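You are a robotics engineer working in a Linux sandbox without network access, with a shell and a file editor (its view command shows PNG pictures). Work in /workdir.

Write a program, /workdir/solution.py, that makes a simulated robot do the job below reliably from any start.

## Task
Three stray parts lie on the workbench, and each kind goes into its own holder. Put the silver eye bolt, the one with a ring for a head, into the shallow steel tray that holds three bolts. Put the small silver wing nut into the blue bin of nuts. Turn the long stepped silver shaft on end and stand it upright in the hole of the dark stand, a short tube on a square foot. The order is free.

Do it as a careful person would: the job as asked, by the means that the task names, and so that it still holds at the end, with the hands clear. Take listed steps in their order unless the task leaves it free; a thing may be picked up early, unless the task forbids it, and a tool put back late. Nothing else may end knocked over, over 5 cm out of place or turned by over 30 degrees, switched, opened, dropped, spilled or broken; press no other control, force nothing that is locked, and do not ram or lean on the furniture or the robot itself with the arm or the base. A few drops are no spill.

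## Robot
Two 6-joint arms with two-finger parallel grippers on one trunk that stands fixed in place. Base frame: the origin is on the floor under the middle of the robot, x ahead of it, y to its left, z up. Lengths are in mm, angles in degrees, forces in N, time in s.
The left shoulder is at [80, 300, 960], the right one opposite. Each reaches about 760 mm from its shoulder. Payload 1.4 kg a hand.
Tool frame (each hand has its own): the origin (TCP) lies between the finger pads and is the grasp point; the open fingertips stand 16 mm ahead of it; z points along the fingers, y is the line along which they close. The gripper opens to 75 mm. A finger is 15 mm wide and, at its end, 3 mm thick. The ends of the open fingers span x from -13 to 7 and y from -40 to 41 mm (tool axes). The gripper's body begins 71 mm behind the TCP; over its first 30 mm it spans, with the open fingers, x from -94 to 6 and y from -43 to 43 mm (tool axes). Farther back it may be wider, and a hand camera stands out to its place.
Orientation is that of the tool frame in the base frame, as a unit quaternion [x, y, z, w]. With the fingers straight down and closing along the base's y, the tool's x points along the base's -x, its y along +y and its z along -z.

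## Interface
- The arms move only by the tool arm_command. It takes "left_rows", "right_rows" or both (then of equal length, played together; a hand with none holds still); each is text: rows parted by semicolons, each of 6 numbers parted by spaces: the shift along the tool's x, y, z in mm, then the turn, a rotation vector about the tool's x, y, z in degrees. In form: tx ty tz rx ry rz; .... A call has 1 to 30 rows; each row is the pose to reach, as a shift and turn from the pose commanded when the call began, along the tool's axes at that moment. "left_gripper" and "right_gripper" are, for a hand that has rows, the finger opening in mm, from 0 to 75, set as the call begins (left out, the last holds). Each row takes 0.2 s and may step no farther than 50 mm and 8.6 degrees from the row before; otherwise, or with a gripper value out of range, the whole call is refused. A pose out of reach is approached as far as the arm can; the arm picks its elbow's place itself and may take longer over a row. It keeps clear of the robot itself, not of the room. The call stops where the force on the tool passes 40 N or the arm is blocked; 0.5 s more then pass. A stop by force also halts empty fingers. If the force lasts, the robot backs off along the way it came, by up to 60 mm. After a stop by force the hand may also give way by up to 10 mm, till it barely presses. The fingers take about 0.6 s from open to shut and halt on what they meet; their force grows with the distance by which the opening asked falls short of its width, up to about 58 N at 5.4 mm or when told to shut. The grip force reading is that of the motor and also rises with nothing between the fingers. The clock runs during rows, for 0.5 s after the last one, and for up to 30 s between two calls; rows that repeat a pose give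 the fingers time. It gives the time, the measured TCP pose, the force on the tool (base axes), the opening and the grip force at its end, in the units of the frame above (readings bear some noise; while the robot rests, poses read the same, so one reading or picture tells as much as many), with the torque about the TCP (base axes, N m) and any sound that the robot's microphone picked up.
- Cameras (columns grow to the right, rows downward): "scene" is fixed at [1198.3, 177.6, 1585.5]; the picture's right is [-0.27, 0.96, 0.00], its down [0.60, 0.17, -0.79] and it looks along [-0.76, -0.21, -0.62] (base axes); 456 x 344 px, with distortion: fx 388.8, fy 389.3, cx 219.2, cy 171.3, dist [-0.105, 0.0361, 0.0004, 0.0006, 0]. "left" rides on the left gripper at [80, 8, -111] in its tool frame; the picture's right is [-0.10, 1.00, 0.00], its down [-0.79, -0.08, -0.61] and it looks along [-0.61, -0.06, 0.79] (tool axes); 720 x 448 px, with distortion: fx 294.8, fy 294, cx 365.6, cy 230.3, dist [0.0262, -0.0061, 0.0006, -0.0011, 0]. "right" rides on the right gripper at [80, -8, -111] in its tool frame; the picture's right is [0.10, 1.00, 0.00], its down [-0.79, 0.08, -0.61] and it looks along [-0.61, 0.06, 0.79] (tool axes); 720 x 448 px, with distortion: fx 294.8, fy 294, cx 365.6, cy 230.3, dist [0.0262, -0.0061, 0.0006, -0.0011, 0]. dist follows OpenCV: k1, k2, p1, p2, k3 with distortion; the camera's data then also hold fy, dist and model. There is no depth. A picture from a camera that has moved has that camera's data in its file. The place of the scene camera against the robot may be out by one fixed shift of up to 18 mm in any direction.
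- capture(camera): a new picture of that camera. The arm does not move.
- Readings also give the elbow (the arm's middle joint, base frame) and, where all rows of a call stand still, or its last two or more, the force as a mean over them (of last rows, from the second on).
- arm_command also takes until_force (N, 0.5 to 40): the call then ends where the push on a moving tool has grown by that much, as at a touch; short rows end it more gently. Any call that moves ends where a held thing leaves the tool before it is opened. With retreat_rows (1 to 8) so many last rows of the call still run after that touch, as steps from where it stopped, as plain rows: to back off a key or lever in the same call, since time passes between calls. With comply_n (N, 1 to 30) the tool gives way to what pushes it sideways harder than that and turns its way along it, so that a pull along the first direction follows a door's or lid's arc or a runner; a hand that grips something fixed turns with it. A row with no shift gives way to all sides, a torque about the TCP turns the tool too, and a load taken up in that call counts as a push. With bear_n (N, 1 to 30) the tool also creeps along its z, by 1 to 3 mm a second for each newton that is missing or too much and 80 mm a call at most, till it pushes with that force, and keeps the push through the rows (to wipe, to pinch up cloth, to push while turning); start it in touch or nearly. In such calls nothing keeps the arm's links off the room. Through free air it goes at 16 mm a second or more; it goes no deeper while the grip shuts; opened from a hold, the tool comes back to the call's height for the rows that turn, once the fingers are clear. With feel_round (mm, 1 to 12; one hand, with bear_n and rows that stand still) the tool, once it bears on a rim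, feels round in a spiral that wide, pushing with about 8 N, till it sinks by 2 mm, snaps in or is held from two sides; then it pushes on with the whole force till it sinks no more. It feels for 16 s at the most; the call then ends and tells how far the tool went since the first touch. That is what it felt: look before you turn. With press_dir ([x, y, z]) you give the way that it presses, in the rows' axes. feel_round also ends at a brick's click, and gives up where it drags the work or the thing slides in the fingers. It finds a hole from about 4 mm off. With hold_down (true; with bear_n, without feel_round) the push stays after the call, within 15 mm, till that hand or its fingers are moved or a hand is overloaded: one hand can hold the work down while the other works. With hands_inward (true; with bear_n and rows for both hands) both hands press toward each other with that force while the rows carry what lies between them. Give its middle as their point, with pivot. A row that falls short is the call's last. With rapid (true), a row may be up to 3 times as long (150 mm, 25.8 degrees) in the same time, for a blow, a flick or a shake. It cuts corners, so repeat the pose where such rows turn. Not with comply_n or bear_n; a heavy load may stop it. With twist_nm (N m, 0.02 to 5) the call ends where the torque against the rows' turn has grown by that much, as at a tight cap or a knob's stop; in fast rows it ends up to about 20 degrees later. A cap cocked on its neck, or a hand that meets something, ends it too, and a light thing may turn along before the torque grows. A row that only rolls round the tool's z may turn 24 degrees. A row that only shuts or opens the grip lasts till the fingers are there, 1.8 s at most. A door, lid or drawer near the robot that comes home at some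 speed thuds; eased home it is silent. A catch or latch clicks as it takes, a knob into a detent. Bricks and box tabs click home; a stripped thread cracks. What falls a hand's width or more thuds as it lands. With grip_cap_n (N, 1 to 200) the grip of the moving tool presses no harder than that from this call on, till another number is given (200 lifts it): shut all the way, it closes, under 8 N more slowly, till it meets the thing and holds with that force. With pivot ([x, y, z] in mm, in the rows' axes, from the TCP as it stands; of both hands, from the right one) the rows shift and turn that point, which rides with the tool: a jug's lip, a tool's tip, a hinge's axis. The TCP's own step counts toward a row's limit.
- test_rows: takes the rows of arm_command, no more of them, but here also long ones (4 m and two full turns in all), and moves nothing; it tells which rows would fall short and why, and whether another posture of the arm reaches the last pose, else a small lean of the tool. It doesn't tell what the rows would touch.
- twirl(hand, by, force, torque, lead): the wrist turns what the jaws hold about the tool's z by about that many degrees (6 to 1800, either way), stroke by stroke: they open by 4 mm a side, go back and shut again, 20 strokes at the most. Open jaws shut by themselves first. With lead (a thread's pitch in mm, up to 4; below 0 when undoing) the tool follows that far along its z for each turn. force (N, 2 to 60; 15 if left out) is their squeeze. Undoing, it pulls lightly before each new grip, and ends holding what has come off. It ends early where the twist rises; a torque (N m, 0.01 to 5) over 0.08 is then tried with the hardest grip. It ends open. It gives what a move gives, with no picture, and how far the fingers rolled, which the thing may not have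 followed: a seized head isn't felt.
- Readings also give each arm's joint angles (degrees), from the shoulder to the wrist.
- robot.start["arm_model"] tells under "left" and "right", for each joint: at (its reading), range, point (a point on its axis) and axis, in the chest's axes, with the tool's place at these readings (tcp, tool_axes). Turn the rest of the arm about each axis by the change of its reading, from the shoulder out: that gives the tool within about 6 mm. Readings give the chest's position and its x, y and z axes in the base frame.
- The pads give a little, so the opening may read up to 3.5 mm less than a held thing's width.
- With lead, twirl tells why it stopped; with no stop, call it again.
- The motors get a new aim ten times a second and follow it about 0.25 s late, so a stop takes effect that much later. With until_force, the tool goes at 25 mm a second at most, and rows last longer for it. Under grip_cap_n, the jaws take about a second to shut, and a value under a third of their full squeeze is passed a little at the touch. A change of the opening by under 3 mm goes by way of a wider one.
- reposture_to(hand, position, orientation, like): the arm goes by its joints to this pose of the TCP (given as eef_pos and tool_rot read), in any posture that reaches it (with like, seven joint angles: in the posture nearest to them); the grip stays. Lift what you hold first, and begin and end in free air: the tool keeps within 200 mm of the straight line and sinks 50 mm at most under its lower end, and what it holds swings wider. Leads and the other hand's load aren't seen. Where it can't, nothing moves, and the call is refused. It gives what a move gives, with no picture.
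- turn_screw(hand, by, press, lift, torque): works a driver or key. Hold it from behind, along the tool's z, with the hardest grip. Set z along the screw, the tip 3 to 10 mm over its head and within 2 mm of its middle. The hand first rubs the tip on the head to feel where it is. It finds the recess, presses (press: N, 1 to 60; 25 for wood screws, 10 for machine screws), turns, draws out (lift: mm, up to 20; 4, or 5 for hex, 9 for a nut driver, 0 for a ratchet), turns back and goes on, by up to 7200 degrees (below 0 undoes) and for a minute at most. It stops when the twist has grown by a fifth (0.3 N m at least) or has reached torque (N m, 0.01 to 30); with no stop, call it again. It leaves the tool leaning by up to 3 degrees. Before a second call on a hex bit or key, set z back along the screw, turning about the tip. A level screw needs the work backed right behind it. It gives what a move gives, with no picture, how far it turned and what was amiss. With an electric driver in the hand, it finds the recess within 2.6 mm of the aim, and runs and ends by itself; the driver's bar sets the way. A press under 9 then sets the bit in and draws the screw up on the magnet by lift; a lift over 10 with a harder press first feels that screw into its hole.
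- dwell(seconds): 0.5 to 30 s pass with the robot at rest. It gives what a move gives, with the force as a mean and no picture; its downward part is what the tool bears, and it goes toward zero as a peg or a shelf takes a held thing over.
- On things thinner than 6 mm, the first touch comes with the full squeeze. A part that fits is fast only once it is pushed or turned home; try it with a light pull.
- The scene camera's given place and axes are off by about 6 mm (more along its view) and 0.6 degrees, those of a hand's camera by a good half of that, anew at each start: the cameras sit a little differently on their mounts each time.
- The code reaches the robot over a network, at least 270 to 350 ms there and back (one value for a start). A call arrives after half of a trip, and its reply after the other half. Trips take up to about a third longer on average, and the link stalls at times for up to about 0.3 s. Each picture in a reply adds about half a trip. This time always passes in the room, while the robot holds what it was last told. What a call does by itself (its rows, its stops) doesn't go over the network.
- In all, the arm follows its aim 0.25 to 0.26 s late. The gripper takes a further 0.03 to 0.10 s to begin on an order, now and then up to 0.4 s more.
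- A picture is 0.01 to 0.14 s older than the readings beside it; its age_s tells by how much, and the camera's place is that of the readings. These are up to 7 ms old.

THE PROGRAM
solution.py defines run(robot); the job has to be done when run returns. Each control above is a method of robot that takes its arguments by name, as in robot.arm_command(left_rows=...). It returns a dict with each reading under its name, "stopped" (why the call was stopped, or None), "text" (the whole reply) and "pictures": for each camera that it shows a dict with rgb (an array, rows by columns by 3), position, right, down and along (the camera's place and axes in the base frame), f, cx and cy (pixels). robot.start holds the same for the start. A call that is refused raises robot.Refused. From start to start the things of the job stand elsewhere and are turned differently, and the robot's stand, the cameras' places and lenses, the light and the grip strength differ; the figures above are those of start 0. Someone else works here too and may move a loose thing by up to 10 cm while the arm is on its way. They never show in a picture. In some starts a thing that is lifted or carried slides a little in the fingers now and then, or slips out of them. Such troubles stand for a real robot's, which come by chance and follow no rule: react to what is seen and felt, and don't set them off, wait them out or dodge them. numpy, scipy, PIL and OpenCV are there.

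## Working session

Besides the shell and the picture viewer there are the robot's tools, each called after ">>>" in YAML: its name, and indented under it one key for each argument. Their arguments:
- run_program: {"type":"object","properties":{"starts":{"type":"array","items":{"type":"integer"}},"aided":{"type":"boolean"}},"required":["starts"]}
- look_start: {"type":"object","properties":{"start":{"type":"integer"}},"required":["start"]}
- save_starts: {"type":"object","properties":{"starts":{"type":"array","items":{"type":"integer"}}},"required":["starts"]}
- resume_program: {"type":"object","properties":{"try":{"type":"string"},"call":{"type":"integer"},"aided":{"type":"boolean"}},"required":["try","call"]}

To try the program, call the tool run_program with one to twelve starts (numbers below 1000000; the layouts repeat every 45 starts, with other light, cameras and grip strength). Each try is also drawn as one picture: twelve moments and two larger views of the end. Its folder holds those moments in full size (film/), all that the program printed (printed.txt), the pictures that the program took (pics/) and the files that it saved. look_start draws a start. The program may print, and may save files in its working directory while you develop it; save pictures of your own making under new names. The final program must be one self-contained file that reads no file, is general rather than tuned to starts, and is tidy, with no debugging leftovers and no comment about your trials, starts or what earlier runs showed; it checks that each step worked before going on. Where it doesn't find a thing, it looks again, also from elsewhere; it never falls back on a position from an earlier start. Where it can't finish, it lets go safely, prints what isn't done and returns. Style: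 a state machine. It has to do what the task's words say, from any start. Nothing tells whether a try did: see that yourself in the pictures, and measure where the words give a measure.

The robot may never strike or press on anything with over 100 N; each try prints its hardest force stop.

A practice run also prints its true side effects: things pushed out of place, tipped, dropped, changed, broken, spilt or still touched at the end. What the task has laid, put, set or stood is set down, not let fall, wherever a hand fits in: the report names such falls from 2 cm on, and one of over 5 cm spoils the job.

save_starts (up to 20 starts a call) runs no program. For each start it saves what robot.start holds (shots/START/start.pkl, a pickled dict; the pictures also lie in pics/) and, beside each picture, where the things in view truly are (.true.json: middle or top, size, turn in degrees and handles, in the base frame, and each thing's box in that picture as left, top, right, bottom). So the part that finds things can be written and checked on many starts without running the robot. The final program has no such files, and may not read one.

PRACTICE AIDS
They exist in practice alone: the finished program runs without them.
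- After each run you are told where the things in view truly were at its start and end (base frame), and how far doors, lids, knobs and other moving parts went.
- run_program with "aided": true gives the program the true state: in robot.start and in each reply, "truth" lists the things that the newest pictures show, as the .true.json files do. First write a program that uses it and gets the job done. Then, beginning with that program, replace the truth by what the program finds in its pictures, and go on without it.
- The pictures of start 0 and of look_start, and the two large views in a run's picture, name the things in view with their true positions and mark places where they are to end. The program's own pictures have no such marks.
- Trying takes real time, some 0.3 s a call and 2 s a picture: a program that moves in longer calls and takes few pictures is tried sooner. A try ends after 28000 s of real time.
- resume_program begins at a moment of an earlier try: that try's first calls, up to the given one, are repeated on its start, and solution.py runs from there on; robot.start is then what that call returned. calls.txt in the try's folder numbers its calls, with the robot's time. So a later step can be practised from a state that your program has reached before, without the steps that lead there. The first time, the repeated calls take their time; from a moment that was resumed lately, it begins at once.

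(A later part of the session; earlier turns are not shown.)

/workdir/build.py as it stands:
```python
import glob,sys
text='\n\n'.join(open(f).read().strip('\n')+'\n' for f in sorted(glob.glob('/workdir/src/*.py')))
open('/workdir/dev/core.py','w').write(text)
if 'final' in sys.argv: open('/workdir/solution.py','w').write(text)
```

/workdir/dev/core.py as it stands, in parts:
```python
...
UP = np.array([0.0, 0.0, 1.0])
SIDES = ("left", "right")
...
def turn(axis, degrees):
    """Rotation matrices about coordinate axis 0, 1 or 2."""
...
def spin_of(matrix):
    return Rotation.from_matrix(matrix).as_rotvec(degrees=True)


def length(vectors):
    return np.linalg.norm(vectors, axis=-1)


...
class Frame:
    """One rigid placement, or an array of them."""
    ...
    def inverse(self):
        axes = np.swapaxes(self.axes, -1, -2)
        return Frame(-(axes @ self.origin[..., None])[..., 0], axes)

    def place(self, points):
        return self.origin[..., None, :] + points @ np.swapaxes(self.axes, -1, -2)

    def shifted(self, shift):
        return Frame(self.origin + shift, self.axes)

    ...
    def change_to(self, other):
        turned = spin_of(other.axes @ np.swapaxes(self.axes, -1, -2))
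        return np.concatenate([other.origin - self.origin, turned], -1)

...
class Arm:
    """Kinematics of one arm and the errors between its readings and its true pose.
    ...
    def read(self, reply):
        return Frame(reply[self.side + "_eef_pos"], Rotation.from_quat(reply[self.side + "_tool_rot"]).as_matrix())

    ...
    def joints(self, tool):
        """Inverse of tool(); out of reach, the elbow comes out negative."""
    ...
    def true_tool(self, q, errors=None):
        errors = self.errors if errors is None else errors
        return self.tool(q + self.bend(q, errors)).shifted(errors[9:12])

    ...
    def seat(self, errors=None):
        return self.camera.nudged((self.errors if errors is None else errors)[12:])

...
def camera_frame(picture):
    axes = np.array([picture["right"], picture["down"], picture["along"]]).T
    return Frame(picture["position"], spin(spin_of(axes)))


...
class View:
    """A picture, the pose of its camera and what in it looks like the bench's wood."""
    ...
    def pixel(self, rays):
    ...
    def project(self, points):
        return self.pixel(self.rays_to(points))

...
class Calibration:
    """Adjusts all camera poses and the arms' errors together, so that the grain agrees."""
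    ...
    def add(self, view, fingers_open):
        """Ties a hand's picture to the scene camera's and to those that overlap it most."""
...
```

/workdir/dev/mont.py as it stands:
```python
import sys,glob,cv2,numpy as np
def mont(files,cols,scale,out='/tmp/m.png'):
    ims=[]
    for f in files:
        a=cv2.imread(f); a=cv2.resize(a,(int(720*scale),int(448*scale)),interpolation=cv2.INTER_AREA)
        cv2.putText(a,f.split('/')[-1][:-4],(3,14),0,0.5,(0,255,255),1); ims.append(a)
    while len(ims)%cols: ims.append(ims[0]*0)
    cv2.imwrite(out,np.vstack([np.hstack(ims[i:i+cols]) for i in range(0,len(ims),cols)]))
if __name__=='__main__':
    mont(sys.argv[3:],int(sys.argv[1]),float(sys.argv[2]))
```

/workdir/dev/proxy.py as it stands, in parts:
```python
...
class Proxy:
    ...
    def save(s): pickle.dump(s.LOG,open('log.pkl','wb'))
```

```bash
cd /workdir; ls -la --time-style=full-iso runs/007_start0 | head -20; ls -la --time-style=full-iso runs/005_start0/ runs/005_start4 runs/005_start13 | grep -E "log.pkl|solution"
```

```text
total 3980
drwxr-xr-x  4 agent agent    4096 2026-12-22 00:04:35.657770905 +0000 .
drwxr-xr-x 10 agent agent    4096 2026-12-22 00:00:39.985762783 +0000 ..
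-rw-r--r--  1 agent agent   15076 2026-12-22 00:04:13.901770155 +0000 calls.log
-rw-r--r--  1 agent agent    3446 1970-01-01 00:00:00.000000000 +0000 calls.txt
drwxr-xr-x  2 agent agent    4096 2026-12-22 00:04:35.613770903 +0000 film
-rw-r--r--  1 agent agent 1276026 1970-01-01 00:00:00.000000000 +0000 film.png
-rw-r--r--  1 agent agent   29329 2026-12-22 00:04:13.905770155 +0000 id.txt
-rw-r--r--  1 agent agent 2719452 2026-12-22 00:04:13.909770155 +0000 log.pkl
drwxr-xr-x  2 agent agent    4096 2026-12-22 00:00:41.506166290 +0000 pics
-rw-r--r--  1 agent agent       0 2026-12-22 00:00:41.229588704 +0000 printed.txt
-rw-r--r--  1 agent agent    2010 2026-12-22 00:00:39.992495539 +0000 solution.py
-rw-r--r--  1 agent agent 39957729 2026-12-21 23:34:14.425708137 +0000 log.pkl
-rw-r--r--  1 agent agent     1218 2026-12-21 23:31:11.266666105 +0000 solution.py
-rw-r--r--  1 agent agent 39958432 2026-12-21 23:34:19.061708297 +0000 log.pkl
-rw-r--r--  1 agent agent     1218 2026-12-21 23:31:10.450093857 +0000 solution.py
-rw-r--r--  1 agent agent 39957591 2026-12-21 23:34:15.689708181 +0000 log.pkl
-rw-r--r--  1 agent agent     1218 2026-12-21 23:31:10.995944452 +0000 solution.py
```

```bash
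cd /workdir; cat > src/60_motion.py <<'E'
# ---------------------------------------------------------------- moving

OPEN = 75.0


class Hand:
    """Drives one soft arm along joint paths, leading it by what a load pulls it down."""

    STIFFNESS = np.radians([80, 80, 80, 10, 10, 10]) * 1000
    FRICTION = np.array([0.25, 0.7, -0.5, -0.45, -0.35, 0.33])

    def __init__(self, robot, side):
        self.robot, self.side = robot, side
        self.arm = Arm(robot.start, side)
        self.reply = robot.start
        self.command = self.arm.read(self.reply)
        self.goal = self.q
        self.trim = np.zeros(6)
        self.weight, self.weight_at = 0.0, np.zeros(3)

    @property
    def q(self):
        return self.arm.joints(self.arm.read(self.reply))

    @property
    def tool(self):
        return self.arm.true_tool(self.q)

    @property
    def width(self):
        return self.reply[self.side + "_gripper_width"]

    def sag(self, q):
        """Degrees by which each joint gives way to each newton of the load."""
        load = Frame(self.weight_at)
        moved = self.arm.tool(q[..., None, :] + 0.01 * np.eye(6)) @ load
        drop = (self.arm.tool(q) @ load).origin[..., 2:] - moved.origin[..., 2]
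        return drop / np.radians(0.01) / self.STIFFNESS

    def play(self, aims, opening=None):
        """Sends joint vectors as rows; False if the robot stopped on the way."""
        aims = np.clip(aims, self.arm.limits[:, 0] + 0.3, self.arm.limits[:, 1] - 0.3)
        options = {} if opening is None else {self.side + "_gripper": float(opening)}
        for first in range(0, len(aims), 30):
            poses = self.arm.tool(aims[first:first + 30])
            rows = self.command.inverse() @ poses
            text = "; ".join(" ".join(f"{value:.3f}" for value in row) for row in np.c_[rows.origin, spin_of(rows.axes)])
            self.reply = self.robot.arm_command(**{self.side + "_rows": text}, **options)
            self.command, options = poses[-1], {}
            if self.reply["stopped"]:
                self.command, self.goal = self.arm.read(self.reply), self.q
                self.trim = self.weight * self.sag(self.q)
                return False
        return True

    def spaced(self, corners, step):
        """Joint vectors along straight joint moves through the corners, one for each row."""
        rows = []
        for first, second in zip(corners, corners[1:]):
            tools = self.arm.tool(np.linspace(first, second, 9))
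            change = tools[:-1].change_to(tools[1:])
            count = 8 * max(length(change[:, :3]).max() / step, length(change[:, 3:]).max() / min(7, step / 3))
            rows.extend(np.linspace(first, second, int(count) + 2)[1:])
        return np.array(rows)

    def aim(self, q):
        return q + self.trim - self.weight * self.sag(q)

    def follow(self, path, step=35, opening=None):
        """Moves through joint vectors, at most step mm a row; False if stopped on the way."""
        aims = self.spaced([self.arm.joints(self.command), *self.aim(self.spaced([self.goal, *path], step))], step + 5)
        self.goal = path[-1]
        return self.play(np.vstack([aims, aims[-1]]), opening)

    def tremble(self, swings):
        """A dying tremor about the aim, which frees the joints from their friction."""
        return self.play(self.aim(self.goal) + np.outer(swings, self.FRICTION))
E
cat > solution.py <<'E'
import sys; sys.path.insert(0,'/workdir/dev')
from core import *
from proxy import Proxy
def aim(h,x,y,z,tilt,roll,az=None):
    az=np.degrees(np.arctan2(y-h.arm.base[1],x-h.arm.base[0])) if az is None else az
    return Frame((x,y,z),turn(2,az)@turn(1,180-tilt)@turn(2,roll))
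def run(robot):
    P=Proxy(robot)
    try: go(P)
    finally: P.save()
def go(P):
    H={s:Hand(P,s) for s in SIDES}; out=open('id.txt','w')
    for side,m in (('left',1),('right',-1)):
        h=H[side]; h.follow([h.arm.joints(Frame(h.tool.origin+(-40,0,110),h.tool.axes@turn(1,-6)))])
        for v in ((440,300*m,1080,32,0),(440,130*m,1080,34,0),(540,140*m,1080,42,-70*m),(560,260*m,1080,42,80*m)):
            h.follow([h.arm.joints(aim(h,*v))]); P.capture(camera=side)
        h.follow([h.arm.joints(aim(h,380,330*m,1080,25,0))])
    P.capture(camera='scene')
    if not EXP: return
    h=H['left']; rng=np.random.default_rng(int(abs(h.q[2]*1e3)))
    V={'none':[0,0],'slow':[2,2,-1.7,-1.7,1.4,1.4,-1.1,-1.1,.8,.8,-.5,-.5,0],'fast':[2.4,-2.2,2,-1.8,1.6,-1.4,1.2,-1,.7,-.4,0],'short':[2.2,-1.9,1.5,-1.1,.6,0]}
    for k in range(12):
        name=list(V)[k%4]; r=rng.uniform(480,620)
        T=aim(h,60+r,rng.uniform(250,400),rng.uniform(940,980),20+(r-480)*.22,rng.uniform(-60,60)); h.trim*=0
        h.follow([h.arm.joints(T)]); e=[T.change_to(h.arm.tool(h.q))[:3]]
        for j in range(4):
            if j or name=='none':
                h.trim+=0.8*(h.goal-h.arm.joints(T.shifted(e[-1])))
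            h.tremble(V[name]); e.append(T.change_to(h.arm.tool(h.q))[:3])
        print(name,*np.round(np.ravel(e),1),file=out,flush=True)
EXP=1
E
python build.py
```

```text
(no output)
```

>>> run_program:
  starts: [0,1,2,3,4,5,6,7]

```text
start 0: the program ran to its end; ended at 187 s after 81 calls; force stops 0; side effects: none; picture: runs/008_start0/film.png
truly, at the start (base frame, mm): eye bolt middle [588.0, 118.0, 864.0], turned -73.0 degrees; bolt tray middle [620.0, 250.0, 874.0], turned 0.0 degrees; wing nut middle [577.0, -14.0, 870.0], turned 73.0 degrees; parts bin middle [623.0, -147.0, 922.0], turned -101.0 degrees; layshaft middle [529.0, 230.0, 876.0], turned -94.0 degrees; shaft stand middle [726.0, 101.0, 884.0], turned -78.0 degrees; nut middle [558.0, -172.0, 868.0], turned -55.0 degrees; flange bolt middle [601.0, 223.0, 872.0], turned 0.0 degrees; flange bolt middle [611.0, 250.0, 872.0], turned 0.0 degrees; nut middle [583.0, -177.0, 868.0], turned 14.0 degrees; flange bolt middle [621.0, 277.0, 872.0], turned 0.0 degrees; nut middle [552.0, -138.0, 868.0], turned -78.0 degrees; nut middle [599.0, -147.0, 868.0], turned -9.0 degrees; nut middle [625.0, -187.0, 868.0], turned 83.0 degrees; nut middle [626.0, -153.0, 868.0], turned 60.0 degrees; synchro ring middle [785.0, 330.0, 864.0], turned -90.0 degrees
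truly, at the end (base frame, mm): eye bolt middle [588.0, 118.0, 864.0], turned -73.0 degrees; bolt tray middle [620.0, 250.0, 874.0], turned 0.0 degrees; wing nut middle [577.0, -14.0, 870.0], turned 73.0 degrees; parts bin middle [623.0, -147.0, 922.0], turned -101.0 degrees; layshaft middle [529.0, 230.0, 876.0], turned -94.0 degrees; shaft stand middle [726.0, 101.0, 884.0], turned -78.0 degrees; flange bolt middle [621.0, 277.0, 872.0], turned 0.0 degrees; flange bolt middle [611.0, 250.0, 872.0], turned 0.0 degrees; flange bolt middle [601.0, 223.0, 872.0], turned 0.0 degrees; synchro ring middle [785.0, 330.0, 864.0], turned -90.0 degrees; round pump cover middle [798.0, 440.0, 867.0], turned -90.0 degrees; idler gear middle [790.0, 230.0, 874.0], turned -90.0 degrees; nut middle [558.0, -172.0, 868.0], turned -55.0 degrees; nut middle [583.0, -177.0, 868.0], turned 14.0 degrees; nut middle [552.0, -138.0, 868.0], turned -78.0 degrees; nut middle [625.0, -187.0, 868.0], turned 83.0 degrees
truly, parts that move: right workbench drawer slides from 0 (shut) to 565 (open) mm: 0 at the start, 0 to 0 on the way, 0 at the end; dowel pin slides from 0 (shut) to 10 (open) mm: 0 at the start, 0 to 0 on the way, 0 at the end

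start 1: the program ran to its end; ended at 186 s after 81 calls; force stops 0; side effects: none; picture: runs/008_start1/film.png
truly, at the start (base frame, mm): eye bolt middle [589.0, 9.0, 864.0], turned -93.0 degrees; bolt tray middle [620.0, 200.0, 874.0], turned 0.0 degrees; wing nut middle [593.0, -115.0, 870.0], turned 8.0 degrees; parts bin middle [605.0, -234.0, 922.0], turned -92.0 degrees; layshaft middle [529.0, 180.0, 876.0], turned -94.0 degrees; shaft stand middle [742.0, 44.0, 884.0], turned 59.0 degrees; flange bolt middle [621.0, 227.0, 872.0], turned 0.0 degrees; flange bolt middle [611.0, 200.0, 872.0], turned 0.0 degrees; flange bolt middle [601.0, 173.0, 872.0], turned 0.0 degrees; nut middle [534.0, -236.0, 868.0], turned -69.0 degrees; synchro ring middle [785.0, 280.0, 864.0], turned -90.0 degrees; idler gear middle [790.0, 180.0, 874.0], turned -90.0 degrees; round pump cover middle [798.0, 390.0, 867.0], turned -90.0 degrees; thrust washer middle [778.0, 503.0, 862.0], turned -90.0 degrees
truly, at the end (base frame, mm): eye bolt middle [589.0, 9.0, 864.0], turned -93.0 degrees; bolt tray middle [620.0, 200.0, 874.0], turned 0.0 degrees; wing nut middle [593.0, -115.0, 870.0], turned 8.0 degrees; parts bin middle [605.0, -234.0, 922.0], turned -92.0 degrees; layshaft middle [529.0, 180.0, 876.0], turned -94.0 degrees; shaft stand middle [742.0, 44.0, 884.0], turned 59.0 degrees; flange bolt middle [621.0, 227.0, 872.0], turned 0.0 degrees; flange bolt middle [611.0, 200.0, 872.0], turned 0.0 degrees; flange bolt middle [601.0, 173.0, 872.0], turned 0.0 degrees; synchro ring middle [785.0, 280.0, 864.0], turned -90.0 degrees; idler gear middle [790.0, 180.0, 874.0], turned -90.0 degrees; nut middle [534.0, -236.0, 868.0], turned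 -69.0 degrees; round pump cover middle [798.0, 390.0, 867.0], turned -90.0 degrees; nut middle [570.0, -270.0, 868.0], turned 23.0 degrees; nut middle [581.0, -238.0, 868.0], turned 0.0 degrees; nut middle [572.0, -191.0, 868.0], turned -23.0 degrees
truly, parts that move: dowel pin slides from 0 (shut) to 10 (open) mm: 0 at the start, 0 to 0 on the way, 0 at the end; bronze bush slides from 0 (shut) to 22 (open) mm: 0 at the start, 0 to 0 on the way, 0 at the end

start 2: the program ran to its end; ended at 184 s after 81 calls; force stops 0; side effects: none; picture: runs/008_start2/film.png
truly, at the start (base frame, mm): eye bolt middle [520.0, 60.0, 864.0], turned 0.0 degrees; bolt tray middle [620.0, 200.0, 874.0], turned 0.0 degrees; wing nut middle [586.0, 37.0, 870.0], turned 83.0 degrees; parts bin middle [658.0, -201.0, 922.0], turned -38.0 degrees; layshaft middle [529.0, 180.0, 876.0], turned -94.0 degrees; shaft stand middle [772.0, 76.0, 884.0], turned 173.0 degrees; nut middle [617.0, -259.0, 868.0], turned -15.0 degrees; flange bolt middle [621.0, 227.0, 872.0], turned 0.0 degrees; flange bolt middle [611.0, 200.0, 872.0], turned 0.0 degrees; flange bolt middle [601.0, 173.0, 872.0], turned 0.0 degrees; nut middle [650.0, -270.0, 868.0], turned 8.0 degrees; nut middle [647.0, -223.0, 868.0], turned 54.0 degrees; nut middle [666.0, -250.0, 868.0], turned 77.0 degrees; nut middle [664.0, -201.0, 868.0], turned 123.0 degrees; nut middle [694.0, -217.0, 868.0], turned 146.0 degrees; synchro ring middle [785.0, 280.0, 864.0], turned -90.0 degrees
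truly, at the end (base frame, mm): eye bolt middle [520.0, 60.0, 864.0], turned 0.0 degrees; bolt tray middle [620.0, 200.0, 874.0], turned 0.0 degrees; wing nut middle [586.0, 37.0, 870.0], turned 83.0 degrees; parts bin middle [658.0, -201.0, 922.0], turned -38.0 degrees; layshaft middle [529.0, 180.0, 876.0], turned -94.0 degrees; shaft stand middle [772.0, 76.0, 884.0], turned 173.0 degrees; flange bolt middle [621.0, 227.0, 872.0], turned 0.0 degrees; flange bolt middle [611.0, 200.0, 872.0], turned 0.0 degrees; flange bolt middle [601.0, 173.0, 872.0], turned 0.0 degrees; round pump cover middle [798.0, 390.0, 867.0], turned -90.0 degrees; synchro ring middle [785.0, 280.0, 864.0], turned -90.0 degrees; idler gear middle [790.0, 180.0, 874.0], turned -90.0 degrees; new nut middle [875.0, 250.0, 866.0], turned -90.0 degrees; nut middle [617.0, -259.0, 868.0], turned -15.0 degrees; dowel pin middle [930.0, 380.0, 894.0], slid to 0.0 (shut 0.0, open 10.0); nut middle [650.0, -270.0, 868.0], turned 8.0 degrees
truly, parts that move: right workbench drawer slides from 0 (shut) to 565 (open) mm: 0 at the start, 0 to 0 on the way, 0 at the end; dowel pin slides from 0 (shut) to 10 (open) mm: 0 at the start, 0 to 0 on the way, 0 at the end

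start 3: the program ran to its end; ended at 195 s after 81 calls; force stops 0; side effects: none; picture: runs/008_start3/film.png
truly, at the start (base frame, mm): eye bolt middle [573.0, -5.0, 864.0], turned -4.0 degrees; bolt tray middle [670.0, 150.0, 874.0], turned 0.0 degrees; wing nut middle [617.0, -59.0, 870.0], turned -7.0 degrees; parts bin middle [618.0, -296.0, 922.0], turned -173.0 degrees; layshaft middle [579.0, 130.0, 876.0], turned -94.0 degrees; shaft stand middle [721.0, -25.0, 884.0], turned -143.0 degrees; nut middle [610.0, -273.0, 868.0], turned -81.0 degrees; nut middle [614.0, -300.0, 868.0], turned -12.0 degrees; nut middle [655.0, -257.0, 868.0], turned -104.0 degrees; nut middle [650.0, -232.0, 868.0], turned -173.0 degrees; nut middle [662.0, -302.0, 868.0], turned -35.0 degrees; nut middle [667.0, -331.0, 868.0], turned 34.0 degrees; flange bolt middle [671.0, 177.0, 872.0], turned 0.0 degrees; flange bolt middle [661.0, 150.0, 872.0], turned 0.0 degrees; flange bolt middle [651.0, 123.0, 872.0], turned 0.0 degrees; right workbench drawer middle [787.0, -199.0, 735.0], slid to 0.0 (shut 0.0, open 565.0)
truly, at the end (base frame, mm): eye bolt middle [573.0, -5.0, 864.0], turned -4.0 degrees; bolt tray middle [670.0, 150.0, 874.0], turned 0.0 degrees; wing nut middle [617.0, -59.0, 870.0], turned -7.0 degrees; parts bin middle [618.0, -296.0, 922.0], turned -173.0 degrees; layshaft middle [579.0, 130.0, 876.0], turned -94.0 degrees; shaft stand middle [721.0, -25.0, 884.0], turned -143.0 degrees; flange bolt middle [671.0, 177.0, 872.0], turned 0.0 degrees; flange bolt middle [661.0, 150.0, 872.0], turned 0.0 degrees; flange bolt middle [651.0, 123.0, 872.0], turned 0.0 degrees; synchro ring middle [835.0, 230.0, 864.0], turned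 -90.0 degrees; nut middle [614.0, -300.0, 868.0], turned -12.0 degrees; round pump cover middle [848.0, 340.0, 867.0], turned -90.0 degrees; nut middle [610.0, -273.0, 868.0], turned -81.0 degrees; nut middle [605.0, -226.0, 868.0], turned -150.0 degrees; idler gear middle [840.0, 130.0, 874.0], turned -90.0 degrees; thrust washer middle [828.0, 453.0, 862.0], turned -90.0 degrees
truly, parts that move: right workbench drawer slides from 0 (shut) to 565 (open) mm: 0 at the start, 0 to 0 on the way, 0 at the end; left workbench drawer slides from 0 (shut) to 565 (open) mm: 0 at the start, 0 to 0 on the way, 0 at the end; bronze bush slides from 0 (shut) to 22 (open) mm: 0 at the start, 0 to 0 on the way, 0 at the end; dowel pin slides from 0 (shut) to 10 (open) mm: 0 at the start, 0 to 0 on the way, 0 at the end

start 4: the program ran to its end; ended at 182 s after 81 calls; force stops 0; side effects: none; picture: runs/008_start4/film.png
truly, at the start (base frame, mm): eye bolt middle [570.0, 60.0, 864.0], turned 0.0 degrees; bolt tray middle [670.0, 200.0, 874.0], turned 0.0 degrees; wing nut middle [568.0, 10.0, 870.0], turned -155.0 degrees; parts bin middle [664.0, -163.0, 922.0], turned -91.0 degrees; layshaft middle [579.0, 180.0, 876.0], turned -94.0 degrees; shaft stand middle [703.0, -12.0, 884.0], turned -127.0 degrees; nut middle [604.0, -198.0, 868.0], turned -45.0 degrees; nut middle [593.0, -166.0, 868.0], turned -68.0 degrees; nut middle [630.0, -200.0, 868.0], turned 24.0 degrees; nut middle [606.0, -122.0, 868.0], turned -91.0 degrees; nut middle [640.0, -167.0, 868.0], turned 1.0 degrees; flange bolt middle [661.0, 200.0, 872.0], turned 0.0 degrees; flange bolt middle [671.0, 227.0, 872.0], turned 0.0 degrees; flange bolt middle [651.0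, 173.0, 872.0], turned 0.0 degrees; nut middle [673.0, -202.0, 868.0], turned 93.0 degrees; nut middle [630.0, -121.0, 868.0], turned -22.0 degrees
truly, at the end (base frame, mm): eye bolt middle [570.0, 60.0, 864.0], turned 0.0 degrees; bolt tray middle [670.0, 200.0, 874.0], turned 0.0 degrees; wing nut middle [568.0, 10.0, 870.0], turned -155.0 degrees; parts bin middle [664.0, -163.0, 922.0], turned -91.0 degrees; layshaft middle [579.0, 180.0, 876.0], turned -94.0 degrees; shaft stand middle [703.0, -12.0, 884.0], turned -127.0 degrees; flange bolt middle [671.0, 227.0, 872.0], turned 0.0 degrees; flange bolt middle [661.0, 200.0, 872.0], turned 0.0 degrees; flange bolt middle [651.0, 173.0, 872.0], turned 0.0 degrees; synchro ring middle [835.0, 280.0, 864.0], turned -90.0 degrees; round pump cover middle [848.0, 390.0, 867.0], turned -90.0 degrees; nut middle [604.0, -198.0, 868.0], turned -45.0 degrees; idler gear middle [840.0, 180.0, 874.0], turned -90.0 degrees; nut middle [593.0, -166.0, 868.0], turned -68.0 degrees; nut middle [630.0, -200.0, 868.0], turned 24.0 degrees; nut middle [640.0, -167.0, 868.0], turned 1.0 degrees
truly, parts that move: dowel pin slides from 0 (shut) to 10 (open) mm: 0 at the start, 0 to 0 on the way, 0 at the end; bronze bush slides from 0 (shut) to 22 (open) mm: 0 at the start, 0 to 0 on the way, 0 at the end

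start 5: the program ran to its end; ended at 184 s after 81 calls; force stops 0; side effects: none; picture: runs/008_start5/film.png
truly, at the start (base frame, mm): eye bolt middle [520.0, 60.0, 864.0], turned 0.0 degrees; bolt tray middle [620.0, 200.0, 874.0], turned 0.0 degrees; wing nut middle [499.0, 11.0, 870.0], turned 54.0 degrees; parts bin middle [604.0, -188.0, 922.0], turned 43.0 degrees; layshaft middle [529.0, 180.0, 876.0], turned -94.0 degrees; shaft stand middle [723.0, 46.0, 884.0], turned -71.0 degrees; flange bolt middle [621.0, 227.0, 872.0], turned 0.0 degrees; flange bolt middle [611.0, 200.0, 872.0], turned 0.0 degrees; flange bolt middle [601.0, 173.0, 872.0], turned 0.0 degrees; synchro ring middle [785.0, 280.0, 864.0], turned -90.0 degrees; right workbench drawer middle [737.0, -149.0, 735.0], slid to 0.0 (shut 0.0, open 565.0); idler gear middle [790.0, 180.0, 874.0], turned -90.0 degrees; thrust washer middle [778.0, 503.0, 862.0], turned -90.0 degrees
truly, at the end (base frame, mm): eye bolt middle [520.0, 60.0, 864.0], turned 0.0 degrees; bolt tray middle [620.0, 200.0, 874.0], turned 0.0 degrees; wing nut middle [499.0, 11.0, 870.0], turned 54.0 degrees; parts bin middle [604.0, -188.0, 922.0], turned 43.0 degrees; layshaft middle [529.0, 180.0, 876.0], turned -94.0 degrees; shaft stand middle [723.0, 46.0, 884.0], turned -71.0 degrees; flange bolt middle [621.0, 227.0, 872.0], turned 0.0 degrees; flange bolt middle [611.0, 200.0, 872.0], turned 0.0 degrees; flange bolt middle [601.0, 173.0, 872.0], turned 0.0 degrees; synchro ring middle [785.0, 280.0, 864.0], turned -90.0 degrees; round pump cover middle [798.0, 390.0, 867.0], turned -90.0 degrees; idler gear middle [790.0, 180.0, 874.0], turned -90.0 degrees; new nut middle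 [875.0, 250.0, 866.0], turned -90.0 degrees; dowel pin middle [930.0, 380.0, 894.0], slid to 0.0 (shut 0.0, open 10.0); bronze bush middle [890.0, 510.0, 895.0], slid to 0.0 (shut 0.0, open 22.0); dowel flange middle [930.0, 380.0, 874.0], turned 0.0 degrees
truly, parts that move: right workbench drawer slides from 0 (shut) to 565 (open) mm: 0 at the start, 0 to 0 on the way, 0 at the end; dowel pin slides from 0 (shut) to 10 (open) mm: 0 at the start, 0 to 0 on the way, 0 at the end; ball bearing inner race turns from 0 (shut) to 360 (open) degrees: -0 at the start, -0 to -0 on the way, -0 at the end; bronze bush slides from 0 (shut) to 22 (open) mm: 0 at the start, 0 to 0 on the way, 0 at the end

start 6: the program ran to its end; ended at 199 s after 81 calls; force stops 0; side effects: none; picture: runs/008_start6/film.png
truly, at the start (base frame, mm): eye bolt middle [519.0, 22.0, 864.0], turned -166.0 degrees; bolt tray middle [620.0, 250.0, 874.0], turned 0.0 degrees; wing nut middle [610.0, 74.0, 870.0], turned -139.0 degrees; parts bin middle [599.0, -153.0, 922.0], turned -51.0 degrees; layshaft middle [529.0, 230.0, 876.0], turned -94.0 degrees; shaft stand middle [719.0, 104.0, 884.0], turned -96.0 degrees; nut middle [528.0, -160.0, 868.0], turned -51.0 degrees; flange bolt middle [601.0, 223.0, 872.0], turned 0.0 degrees; nut middle [546.0, -143.0, 868.0], turned 18.0 degrees; flange bolt middle [611.0, 250.0, 872.0], turned 0.0 degrees; flange bolt middle [621.0, 277.0, 872.0], turned 0.0 degrees; nut middle [580.0, -113.0, 868.0], turned 87.0 degrees; nut middle [603.0, -93.0, 868.0], turned 156.0 degrees; synchro ring middle [785.0, 330.0, 864.0], turned -90.0 degrees; idler gear middle [790.0, 230.0, 874.0], turned -90.0 degrees; right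 workbench drawer middle [737.0, -99.0, 735.0], slid to 0.0 (shut 0.0, open 565.0)
truly, at the end (base frame, mm): eye bolt middle [519.0, 22.0, 864.0], turned -166.0 degrees; bolt tray middle [620.0, 250.0, 874.0], turned 0.0 degrees; wing nut middle [610.0, 74.0, 870.0], turned -139.0 degrees; parts bin middle [599.0, -153.0, 922.0], turned -51.0 degrees; layshaft middle [529.0, 230.0, 876.0], turned -94.0 degrees; shaft stand middle [719.0, 104.0, 884.0], turned -96.0 degrees; flange bolt middle [621.0, 277.0, 872.0], turned 0.0 degrees; flange bolt middle [611.0, 250.0, 872.0], turned 0.0 degrees; flange bolt middle [601.0, 223.0, 872.0], turned 0.0 degrees; synchro ring middle [785.0, 330.0, 864.0], turned -90.0 degrees; idler gear middle [790.0, 230.0, 874.0], turned -90.0 degrees; round pump cover middle [798.0, 440.0, 867.0], turned -90.0 degrees; new nut middle [875.0, 300.0, 866.0], turned -90.0 degrees; thrust washer middle [778.0, 553.0, 862.0], turned -90.0 degrees; nut middle [528.0, -160.0, 868.0], turned -51.0 degrees; nut middle [546.0, -143.0, 868.0], turned 18.0 degrees
truly, parts that move: right workbench drawer slides from 0 (shut) to 565 (open) mm: 0 at the start, 0 to 0 on the way, 0 at the end; dowel pin slides from 0 (shut) to 10 (open) mm: 0 at the start, 0 to 0 on the way, 0 at the end

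start 7: the program ran to its end; ended at 189 s after 81 calls; force stops 0; side effects: none; picture: runs/008_start7/film.png
truly, at the start (base frame, mm): eye bolt middle [512.0, 78.0, 864.0], turned -53.0 degrees; bolt tray middle [620.0, 250.0, 874.0], turned 0.0 degrees; wing nut middle [620.0, 75.0, 870.0], turned -111.0 degrees; parts bin middle [595.0, -201.0, 922.0], turned 58.0 degrees; layshaft middle [529.0, 230.0, 876.0], turned -94.0 degrees; shaft stand middle [754.0, 73.0, 884.0], turned 151.0 degrees; nut middle [537.0, -217.0, 868.0], turned -95.0 degrees; nut middle [563.0, -232.0, 868.0], turned -164.0 degrees; nut middle [603.0, -254.0, 868.0], turned 127.0 degrees; flange bolt middle [601.0, 223.0, 872.0], turned 0.0 degrees; flange bolt middle [611.0, 250.0, 872.0], turned 0.0 degrees; flange bolt middle [621.0, 277.0, 872.0], turned 0.0 degrees; nut middle [624.0, -266.0, 868.0], turned 58.0 degrees; synchro ring middle [785.0, 330.0, 864.0], turned -90.0 degrees; idler gear middle [790.0, 230.0, 874.0], turned -90.0 degrees; right workbench drawer middle [737.0, -99.0, 735.0], slid to 0.0 (shut 0.0, open 565.0)
truly, at the end (base frame, mm): eye bolt middle [512.0, 78.0, 864.0], turned -53.0 degrees; bolt tray middle [620.0, 250.0, 874.0], turned 0.0 degrees; wing nut middle [620.0, 75.0, 870.0], turned -111.0 degrees; parts bin middle [595.0, -201.0, 922.0], turned 58.0 degrees; layshaft middle [529.0, 230.0, 876.0], turned -94.0 degrees; shaft stand middle [754.0, 73.0, 884.0], turned 151.0 degrees; flange bolt middle [621.0, 277.0, 872.0], turned 0.0 degrees; flange bolt middle [611.0, 250.0, 872.0], turned 0.0 degrees; flange bolt middle [601.0, 223.0, 872.0], turned 0.0 degrees; synchro ring middle [785.0, 330.0, 864.0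], turned -90.0 degrees; idler gear middle [790.0, 230.0, 874.0], turned -90.0 degrees; round pump cover middle [798.0, 440.0, 867.0], turned -90.0 degrees; nut middle [537.0, -217.0, 868.0], turned -95.0 degrees; nut middle [563.0, -232.0, 868.0], turned -164.0 degrees; new nut middle [875.0, 300.0, 866.0], turned -90.0 degrees; nut middle [603.0, -254.0, 868.0], turned 127.0 degrees
truly, parts that move: right workbench drawer slides from 0 (shut) to 565 (open) mm: 0 at the start, 0 to 0 on the way, 0 at the end; dowel pin slides from 0 (shut) to 10 (open) mm: 0 at the start, 0 to 0 on the way, 0 at the end
```

```bash
cd /workdir; python - <<'E'
import glob,numpy as np
D={}
for f in glob.glob('runs/008_*/id.txt'):
    for l in open(f):
        p=l.split(); D.setdefault(p[0],[]).append(np.array(p[1:],float).reshape(-1,3))
np.set_printoptions(precision=1,suppress=True,linewidth=200)
for k,v in D.items():
    v=np.array(v); n=np.linalg.norm(v,axis=-1); print(k,len(v),'median',np.median(n,0),'p90',np.percentile(n,90,0),'min-so-far p90',np.percentile(np.minimum.accumulate(n,1),90,0),'rms xyz last',np.sqrt((v[:,2:]**2).mean((0,1))),'mean first',v[:,1].mean(0))
E
```

```text
none 24 median [4.4 2.7 1.9 2.1 1.9] p90 [9.  4.6 4.1 4.3 3.9] min-so-far p90 [9.  4.3 3.5 3.4 3.2] rms xyz last [0.9 0.4 2.6] mean first [-0.   0.1  0.1]
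slow 24 median [7.4 2.7 2.  2.7 2. ] p90 [9.  5.3 4.  5.1 4.5] min-so-far p90 [9.  5.1 3.  2.3 2.1] rms xyz last [1.2 0.7 2.7] mean first [-0.7  0.1 -2.4]
fast 24 median [6.4 2.7 1.9 2.3 1.7] p90 [9.9 5.2 5.  4.1 4. ] min-so-far p90 [9.9 4.6 4.  2.3 1.9] rms xyz last [0.9 0.7 2.5] mean first [-0.3 -0.  -2.4]
short 24 median [5.9 2.5 2.  2.1 1.7] p90 [8.7 4.  3.  2.7 3.7] min-so-far p90 [8.7 4.  2.3 1.9 1.7] rms xyz last [1.  0.9 1.8] mean first [-0.1 -0.1 -2. ]
```

```bash
cd /workdir/runs; python /workdir/dev/mont.py 4 0.62 $(for s in 3 5; do ls 008_start$s/pics/*_left.png | tail -n +2; ls 008_start$s/pics/*_right.png | tail -n +2; done) 008_start3/pics/*scene.png 008_start5/pics/*scene.png
```

```text
(no output)
```

View /tmp/m.png

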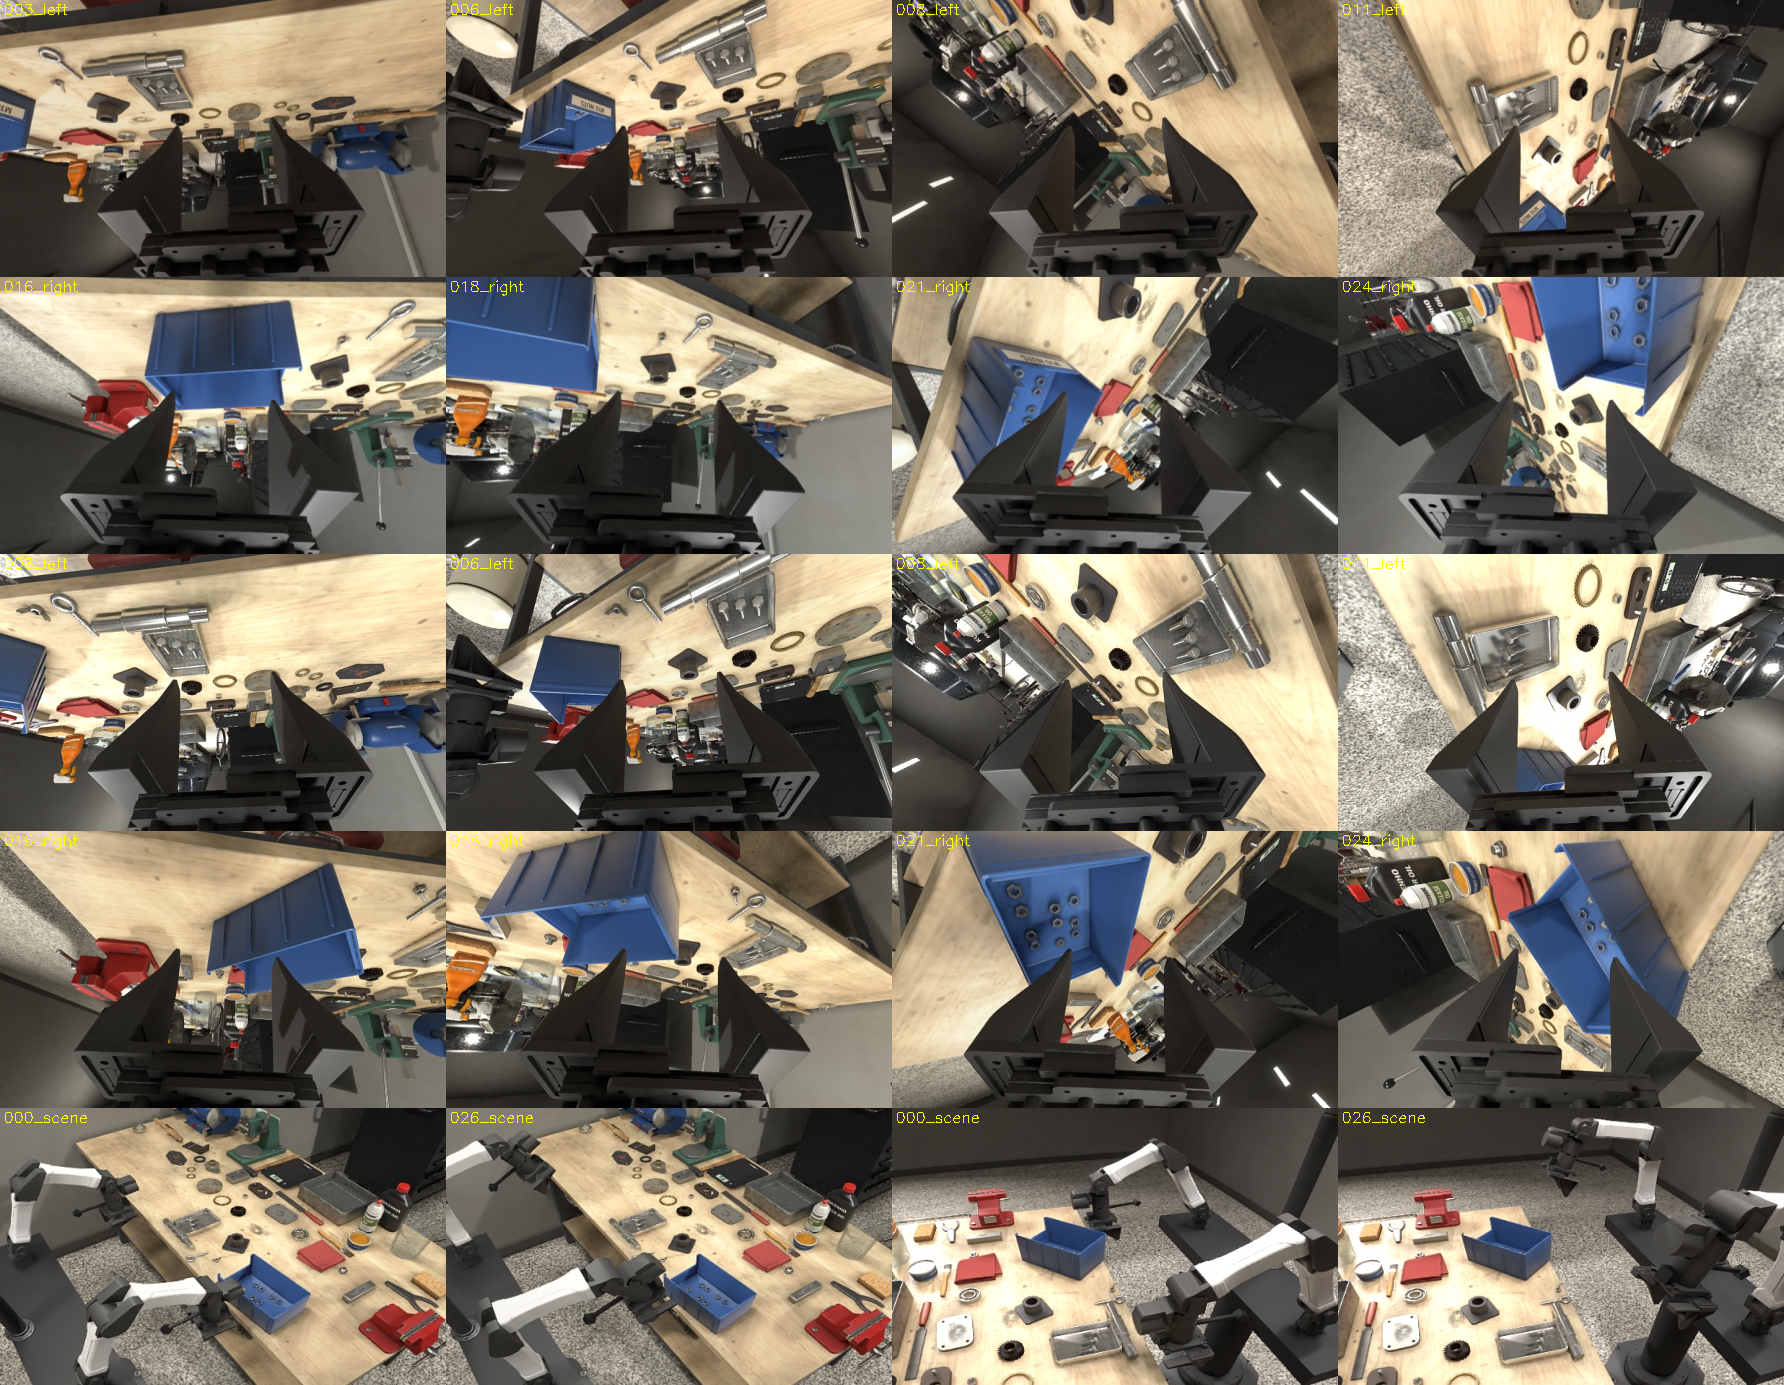

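```bash
cd /workdir; cat > dev/data.py <<'E'
import sys,pickle,json,os,glob,time; sys.path.insert(0,'/workdir/dev')
from core import *
np.set_printoptions(precision=1,suppress=True,linewidth=200)
NAMES={'eye bolt':'bolt','wing nut':'nut','layshaft':'shaft','bolt tray':'tray','parts bin':'bin','shaft stand':'stand'}
def truth(n,all=False):
    out={}; rest=[]
    for f in sorted(glob.glob(f'/workdir/shots/{n%45}/pics/*.true.json')):
        for t in json.load(open(f))['things']:
            if t['name'] in NAMES: out[NAMES[t['name']]]=(*t['centre'][:2],t['yaw'])
            else: rest.append(t)
    return (out,rest) if all else out
def survey(run,upto=None,verbose=False):
    L=pickle.load(open(f'/workdir/runs/{run}/log.pkl','rb')); st=L[0][2]
    arms={s:Arm(st,s) for s in SIDES}; pic=st['pictures']['scene']; cal=Calibration(arms.values(),View(pic,camera_frame(pic))); last=st; views=[cal.scene]
    for n,k,r in L[1:upto]:
        if n!='capture':
            if 'left_eef_pos' in r: last=r
            continue
        c=k['camera']
        if c=='scene': views.append(View(r['pictures'][c],cal.scene.camera)); continue
        a=arms[c]; q=a.joints(a.read(last)); v=View(r['pictures'][c],a.true_tool(q)@a.seat(),a,q); t=time.time(); cal.add(v,last[c+'_gripper_width']>74); views.append(v)
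        if verbose: print(c,v.tied,round(time.time()-t,1))
    for v in views:
        if v.arm is None: v.camera=cal.scene.camera
        elif not v.tied: v.camera=v.arm.true_tool(v.q)@v.arm.seat()
    return cal,views
def cached(run):
    f=f'/tmp/cache_{run}.pkl'
    if not os.path.exists(f):
        cal,views=survey(run); pickle.dump([(v.arm.side if v.arm else 'scene',dict(rgb=v.rgb,f=v.focal[0],fy=v.focal[1],cx=v.middle[0],cy=v.middle[1],dist=v.lens),v.camera.origin.copy(),v.camera.axes.copy(),v.tied,v.arm,v.q) for v in views],open(f,'wb'))
    out=[]
    for s,p,o,a,t,arm,q in pickle.load(open(f,'rb')):
        v=View(p,Frame(o,a),arm,q); v.tied=t; v.name=s; out.append(v)
    return out
def crop(v,point,mm,px=200,img=None,marks=()):
    """upright, look-at crop"""
    z=np.array(point)-v.camera.origin; d=length(z); z=z/d; x=np.cross(z,UP); x/=length(x); y=np.cross(z,x)
    g=(np.arange(px)-px/2+.5)*mm/px; P=point+g[None,:,None]*x+g[:,None,None]*y
    im=cv2.remap(v.rgb if img is None else img,v.project(P).astype(np.float32),None,cv2.INTER_CUBIC); im=np.ascontiguousarray(im[...,::-1])
    for pts,col in marks:
        r=np.reshape(pts,(-1,3))-v.camera.origin; u=np.c_[r@x,r@y]/(r@z)[:,None]*d*px/mm+px/2
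        for a,b in u: cv2.circle(im,(int(a),int(b)),1 if px>250 else 0,col,-1)
    return im
def sees(v,p):
    u=v.project(np.array(p,float)); return 5<u[0]<v.size[0]-5 and 5<u[1]<(v.size[1]-5 if v.arm is None else 300)
def grid(ims,cols,out='/tmp/m.png'):
    ims=list(ims)
    while len(ims)%cols: ims.append(ims[0]*0)
    cv2.imwrite(out,np.vstack([np.hstack(ims[i:i+cols]) for i in range(0,len(ims),cols)]))
E
cat > /tmp/a.py <<'E'
from data import *
for n in range(int(sys.argv[1]),8,2):
    V=cached(f'008_start{n}'); print(n,[v.tied for v in V],V[1].arm.fingertips,V[5].arm.fingertips)
E
export PYTHONPATH=/workdir/dev OMP_NUM_THREADS=1; (time python /tmp/a.py 0) & python /tmp/a.py 1; wait; ls runs/004_start0/pics | wc -l
```

```text
76Traceback (most recent call last):
  File "/tmp/a.py", line 1, in <module>
    from data import *
  File "/workdir/dev/data.py", line 2, in <module>
    from core import *
  File "/workdir/dev/core.py", line 12, in <module>
    import cv2
ModuleNotFoundError: No module named 'cv2'
Traceback (most recent call last):
  File "/tmp/a.py", line 1, in <module>
    from data import *
  File "/workdir/dev/data.py", line 2, in <module>
    from core import *
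  File "/workdir/dev/core.py", line 12, in <module>
    import cv2
ModuleNotFoundError: No module named 'cv2'

real	0m0.240s
user	0m0.142s
sys	0m0.016s
```

```bash
cd /workdir; echo $PYTHONPATH; cat > /workdir/dev/py <<'E'
#!/bin/bash
PYTHONPATH=/workdir/dev:$PYTHONPATH OMP_NUM_THREADS=1 OPENBLAS_NUM_THREADS=1 exec python "$@"
E
chmod +x dev/py; (time dev/py /tmp/a.py 0) & dev/py /tmp/a.py 1; wait
```

```text
0 [False, True, True, True, True, True, True, True, True, False] [[286.9 206.6]
 [442.  194.1]] [[298.3 190.9]
 [455.5 205.1]]
2 [False, True, True, True, True, True, True, True, True, False] None None
4 [False, True, True, True, True, True, True, True, True, False] [[298.8 204.1]
 [452.2 190.9]] [[286.5 189.9]
 [442.7 203.6]]
6 [False, True, True, True, True, True, True, True, True, False] [[280.  200.1]
 [437.2 186.9]] [[280.6 187.4]
 [438.2 201.4]]
1 [False, True, True, True, True, True, True, True, True, False] None [[286.3 189.4]
 [439.4 203.1]]
3 [False, True, True, True, True, False, True, True, True, False] None None
5 [False, True, True, True, True, True, True, True, True, False] None None
7 [False, True, True, True, True, True, True, True, True, False] None None
real	1m46.993s
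user	1m16.068s
sys	0m2.923s
```

```bash
cd /workdir; cat > /tmp/a.py <<'E'
from data import *
ims=[]
for n in range(8):
    V=cached(f'008_start{n}')
    for own in (V[1:5],V[5:9]):
        b=np.max([v.rgb for v in own],0); e=own[0].pixel(own[0].arm.camera.inverse().place(FINGERTIPS))
        im=cv2.resize(b[165:275,250:490,::-1],None,fx=2,fy=2,interpolation=cv2.INTER_CUBIC)
        for u,v in e: cv2.circle(im,(int((u-250+.5)*2),int((v-165+.5)*2)),2,(0,0,255),-1)
        ims.append(im)
grid(ims,4)
E
dev/py /tmp/a.py
```

```text
(no output)
```

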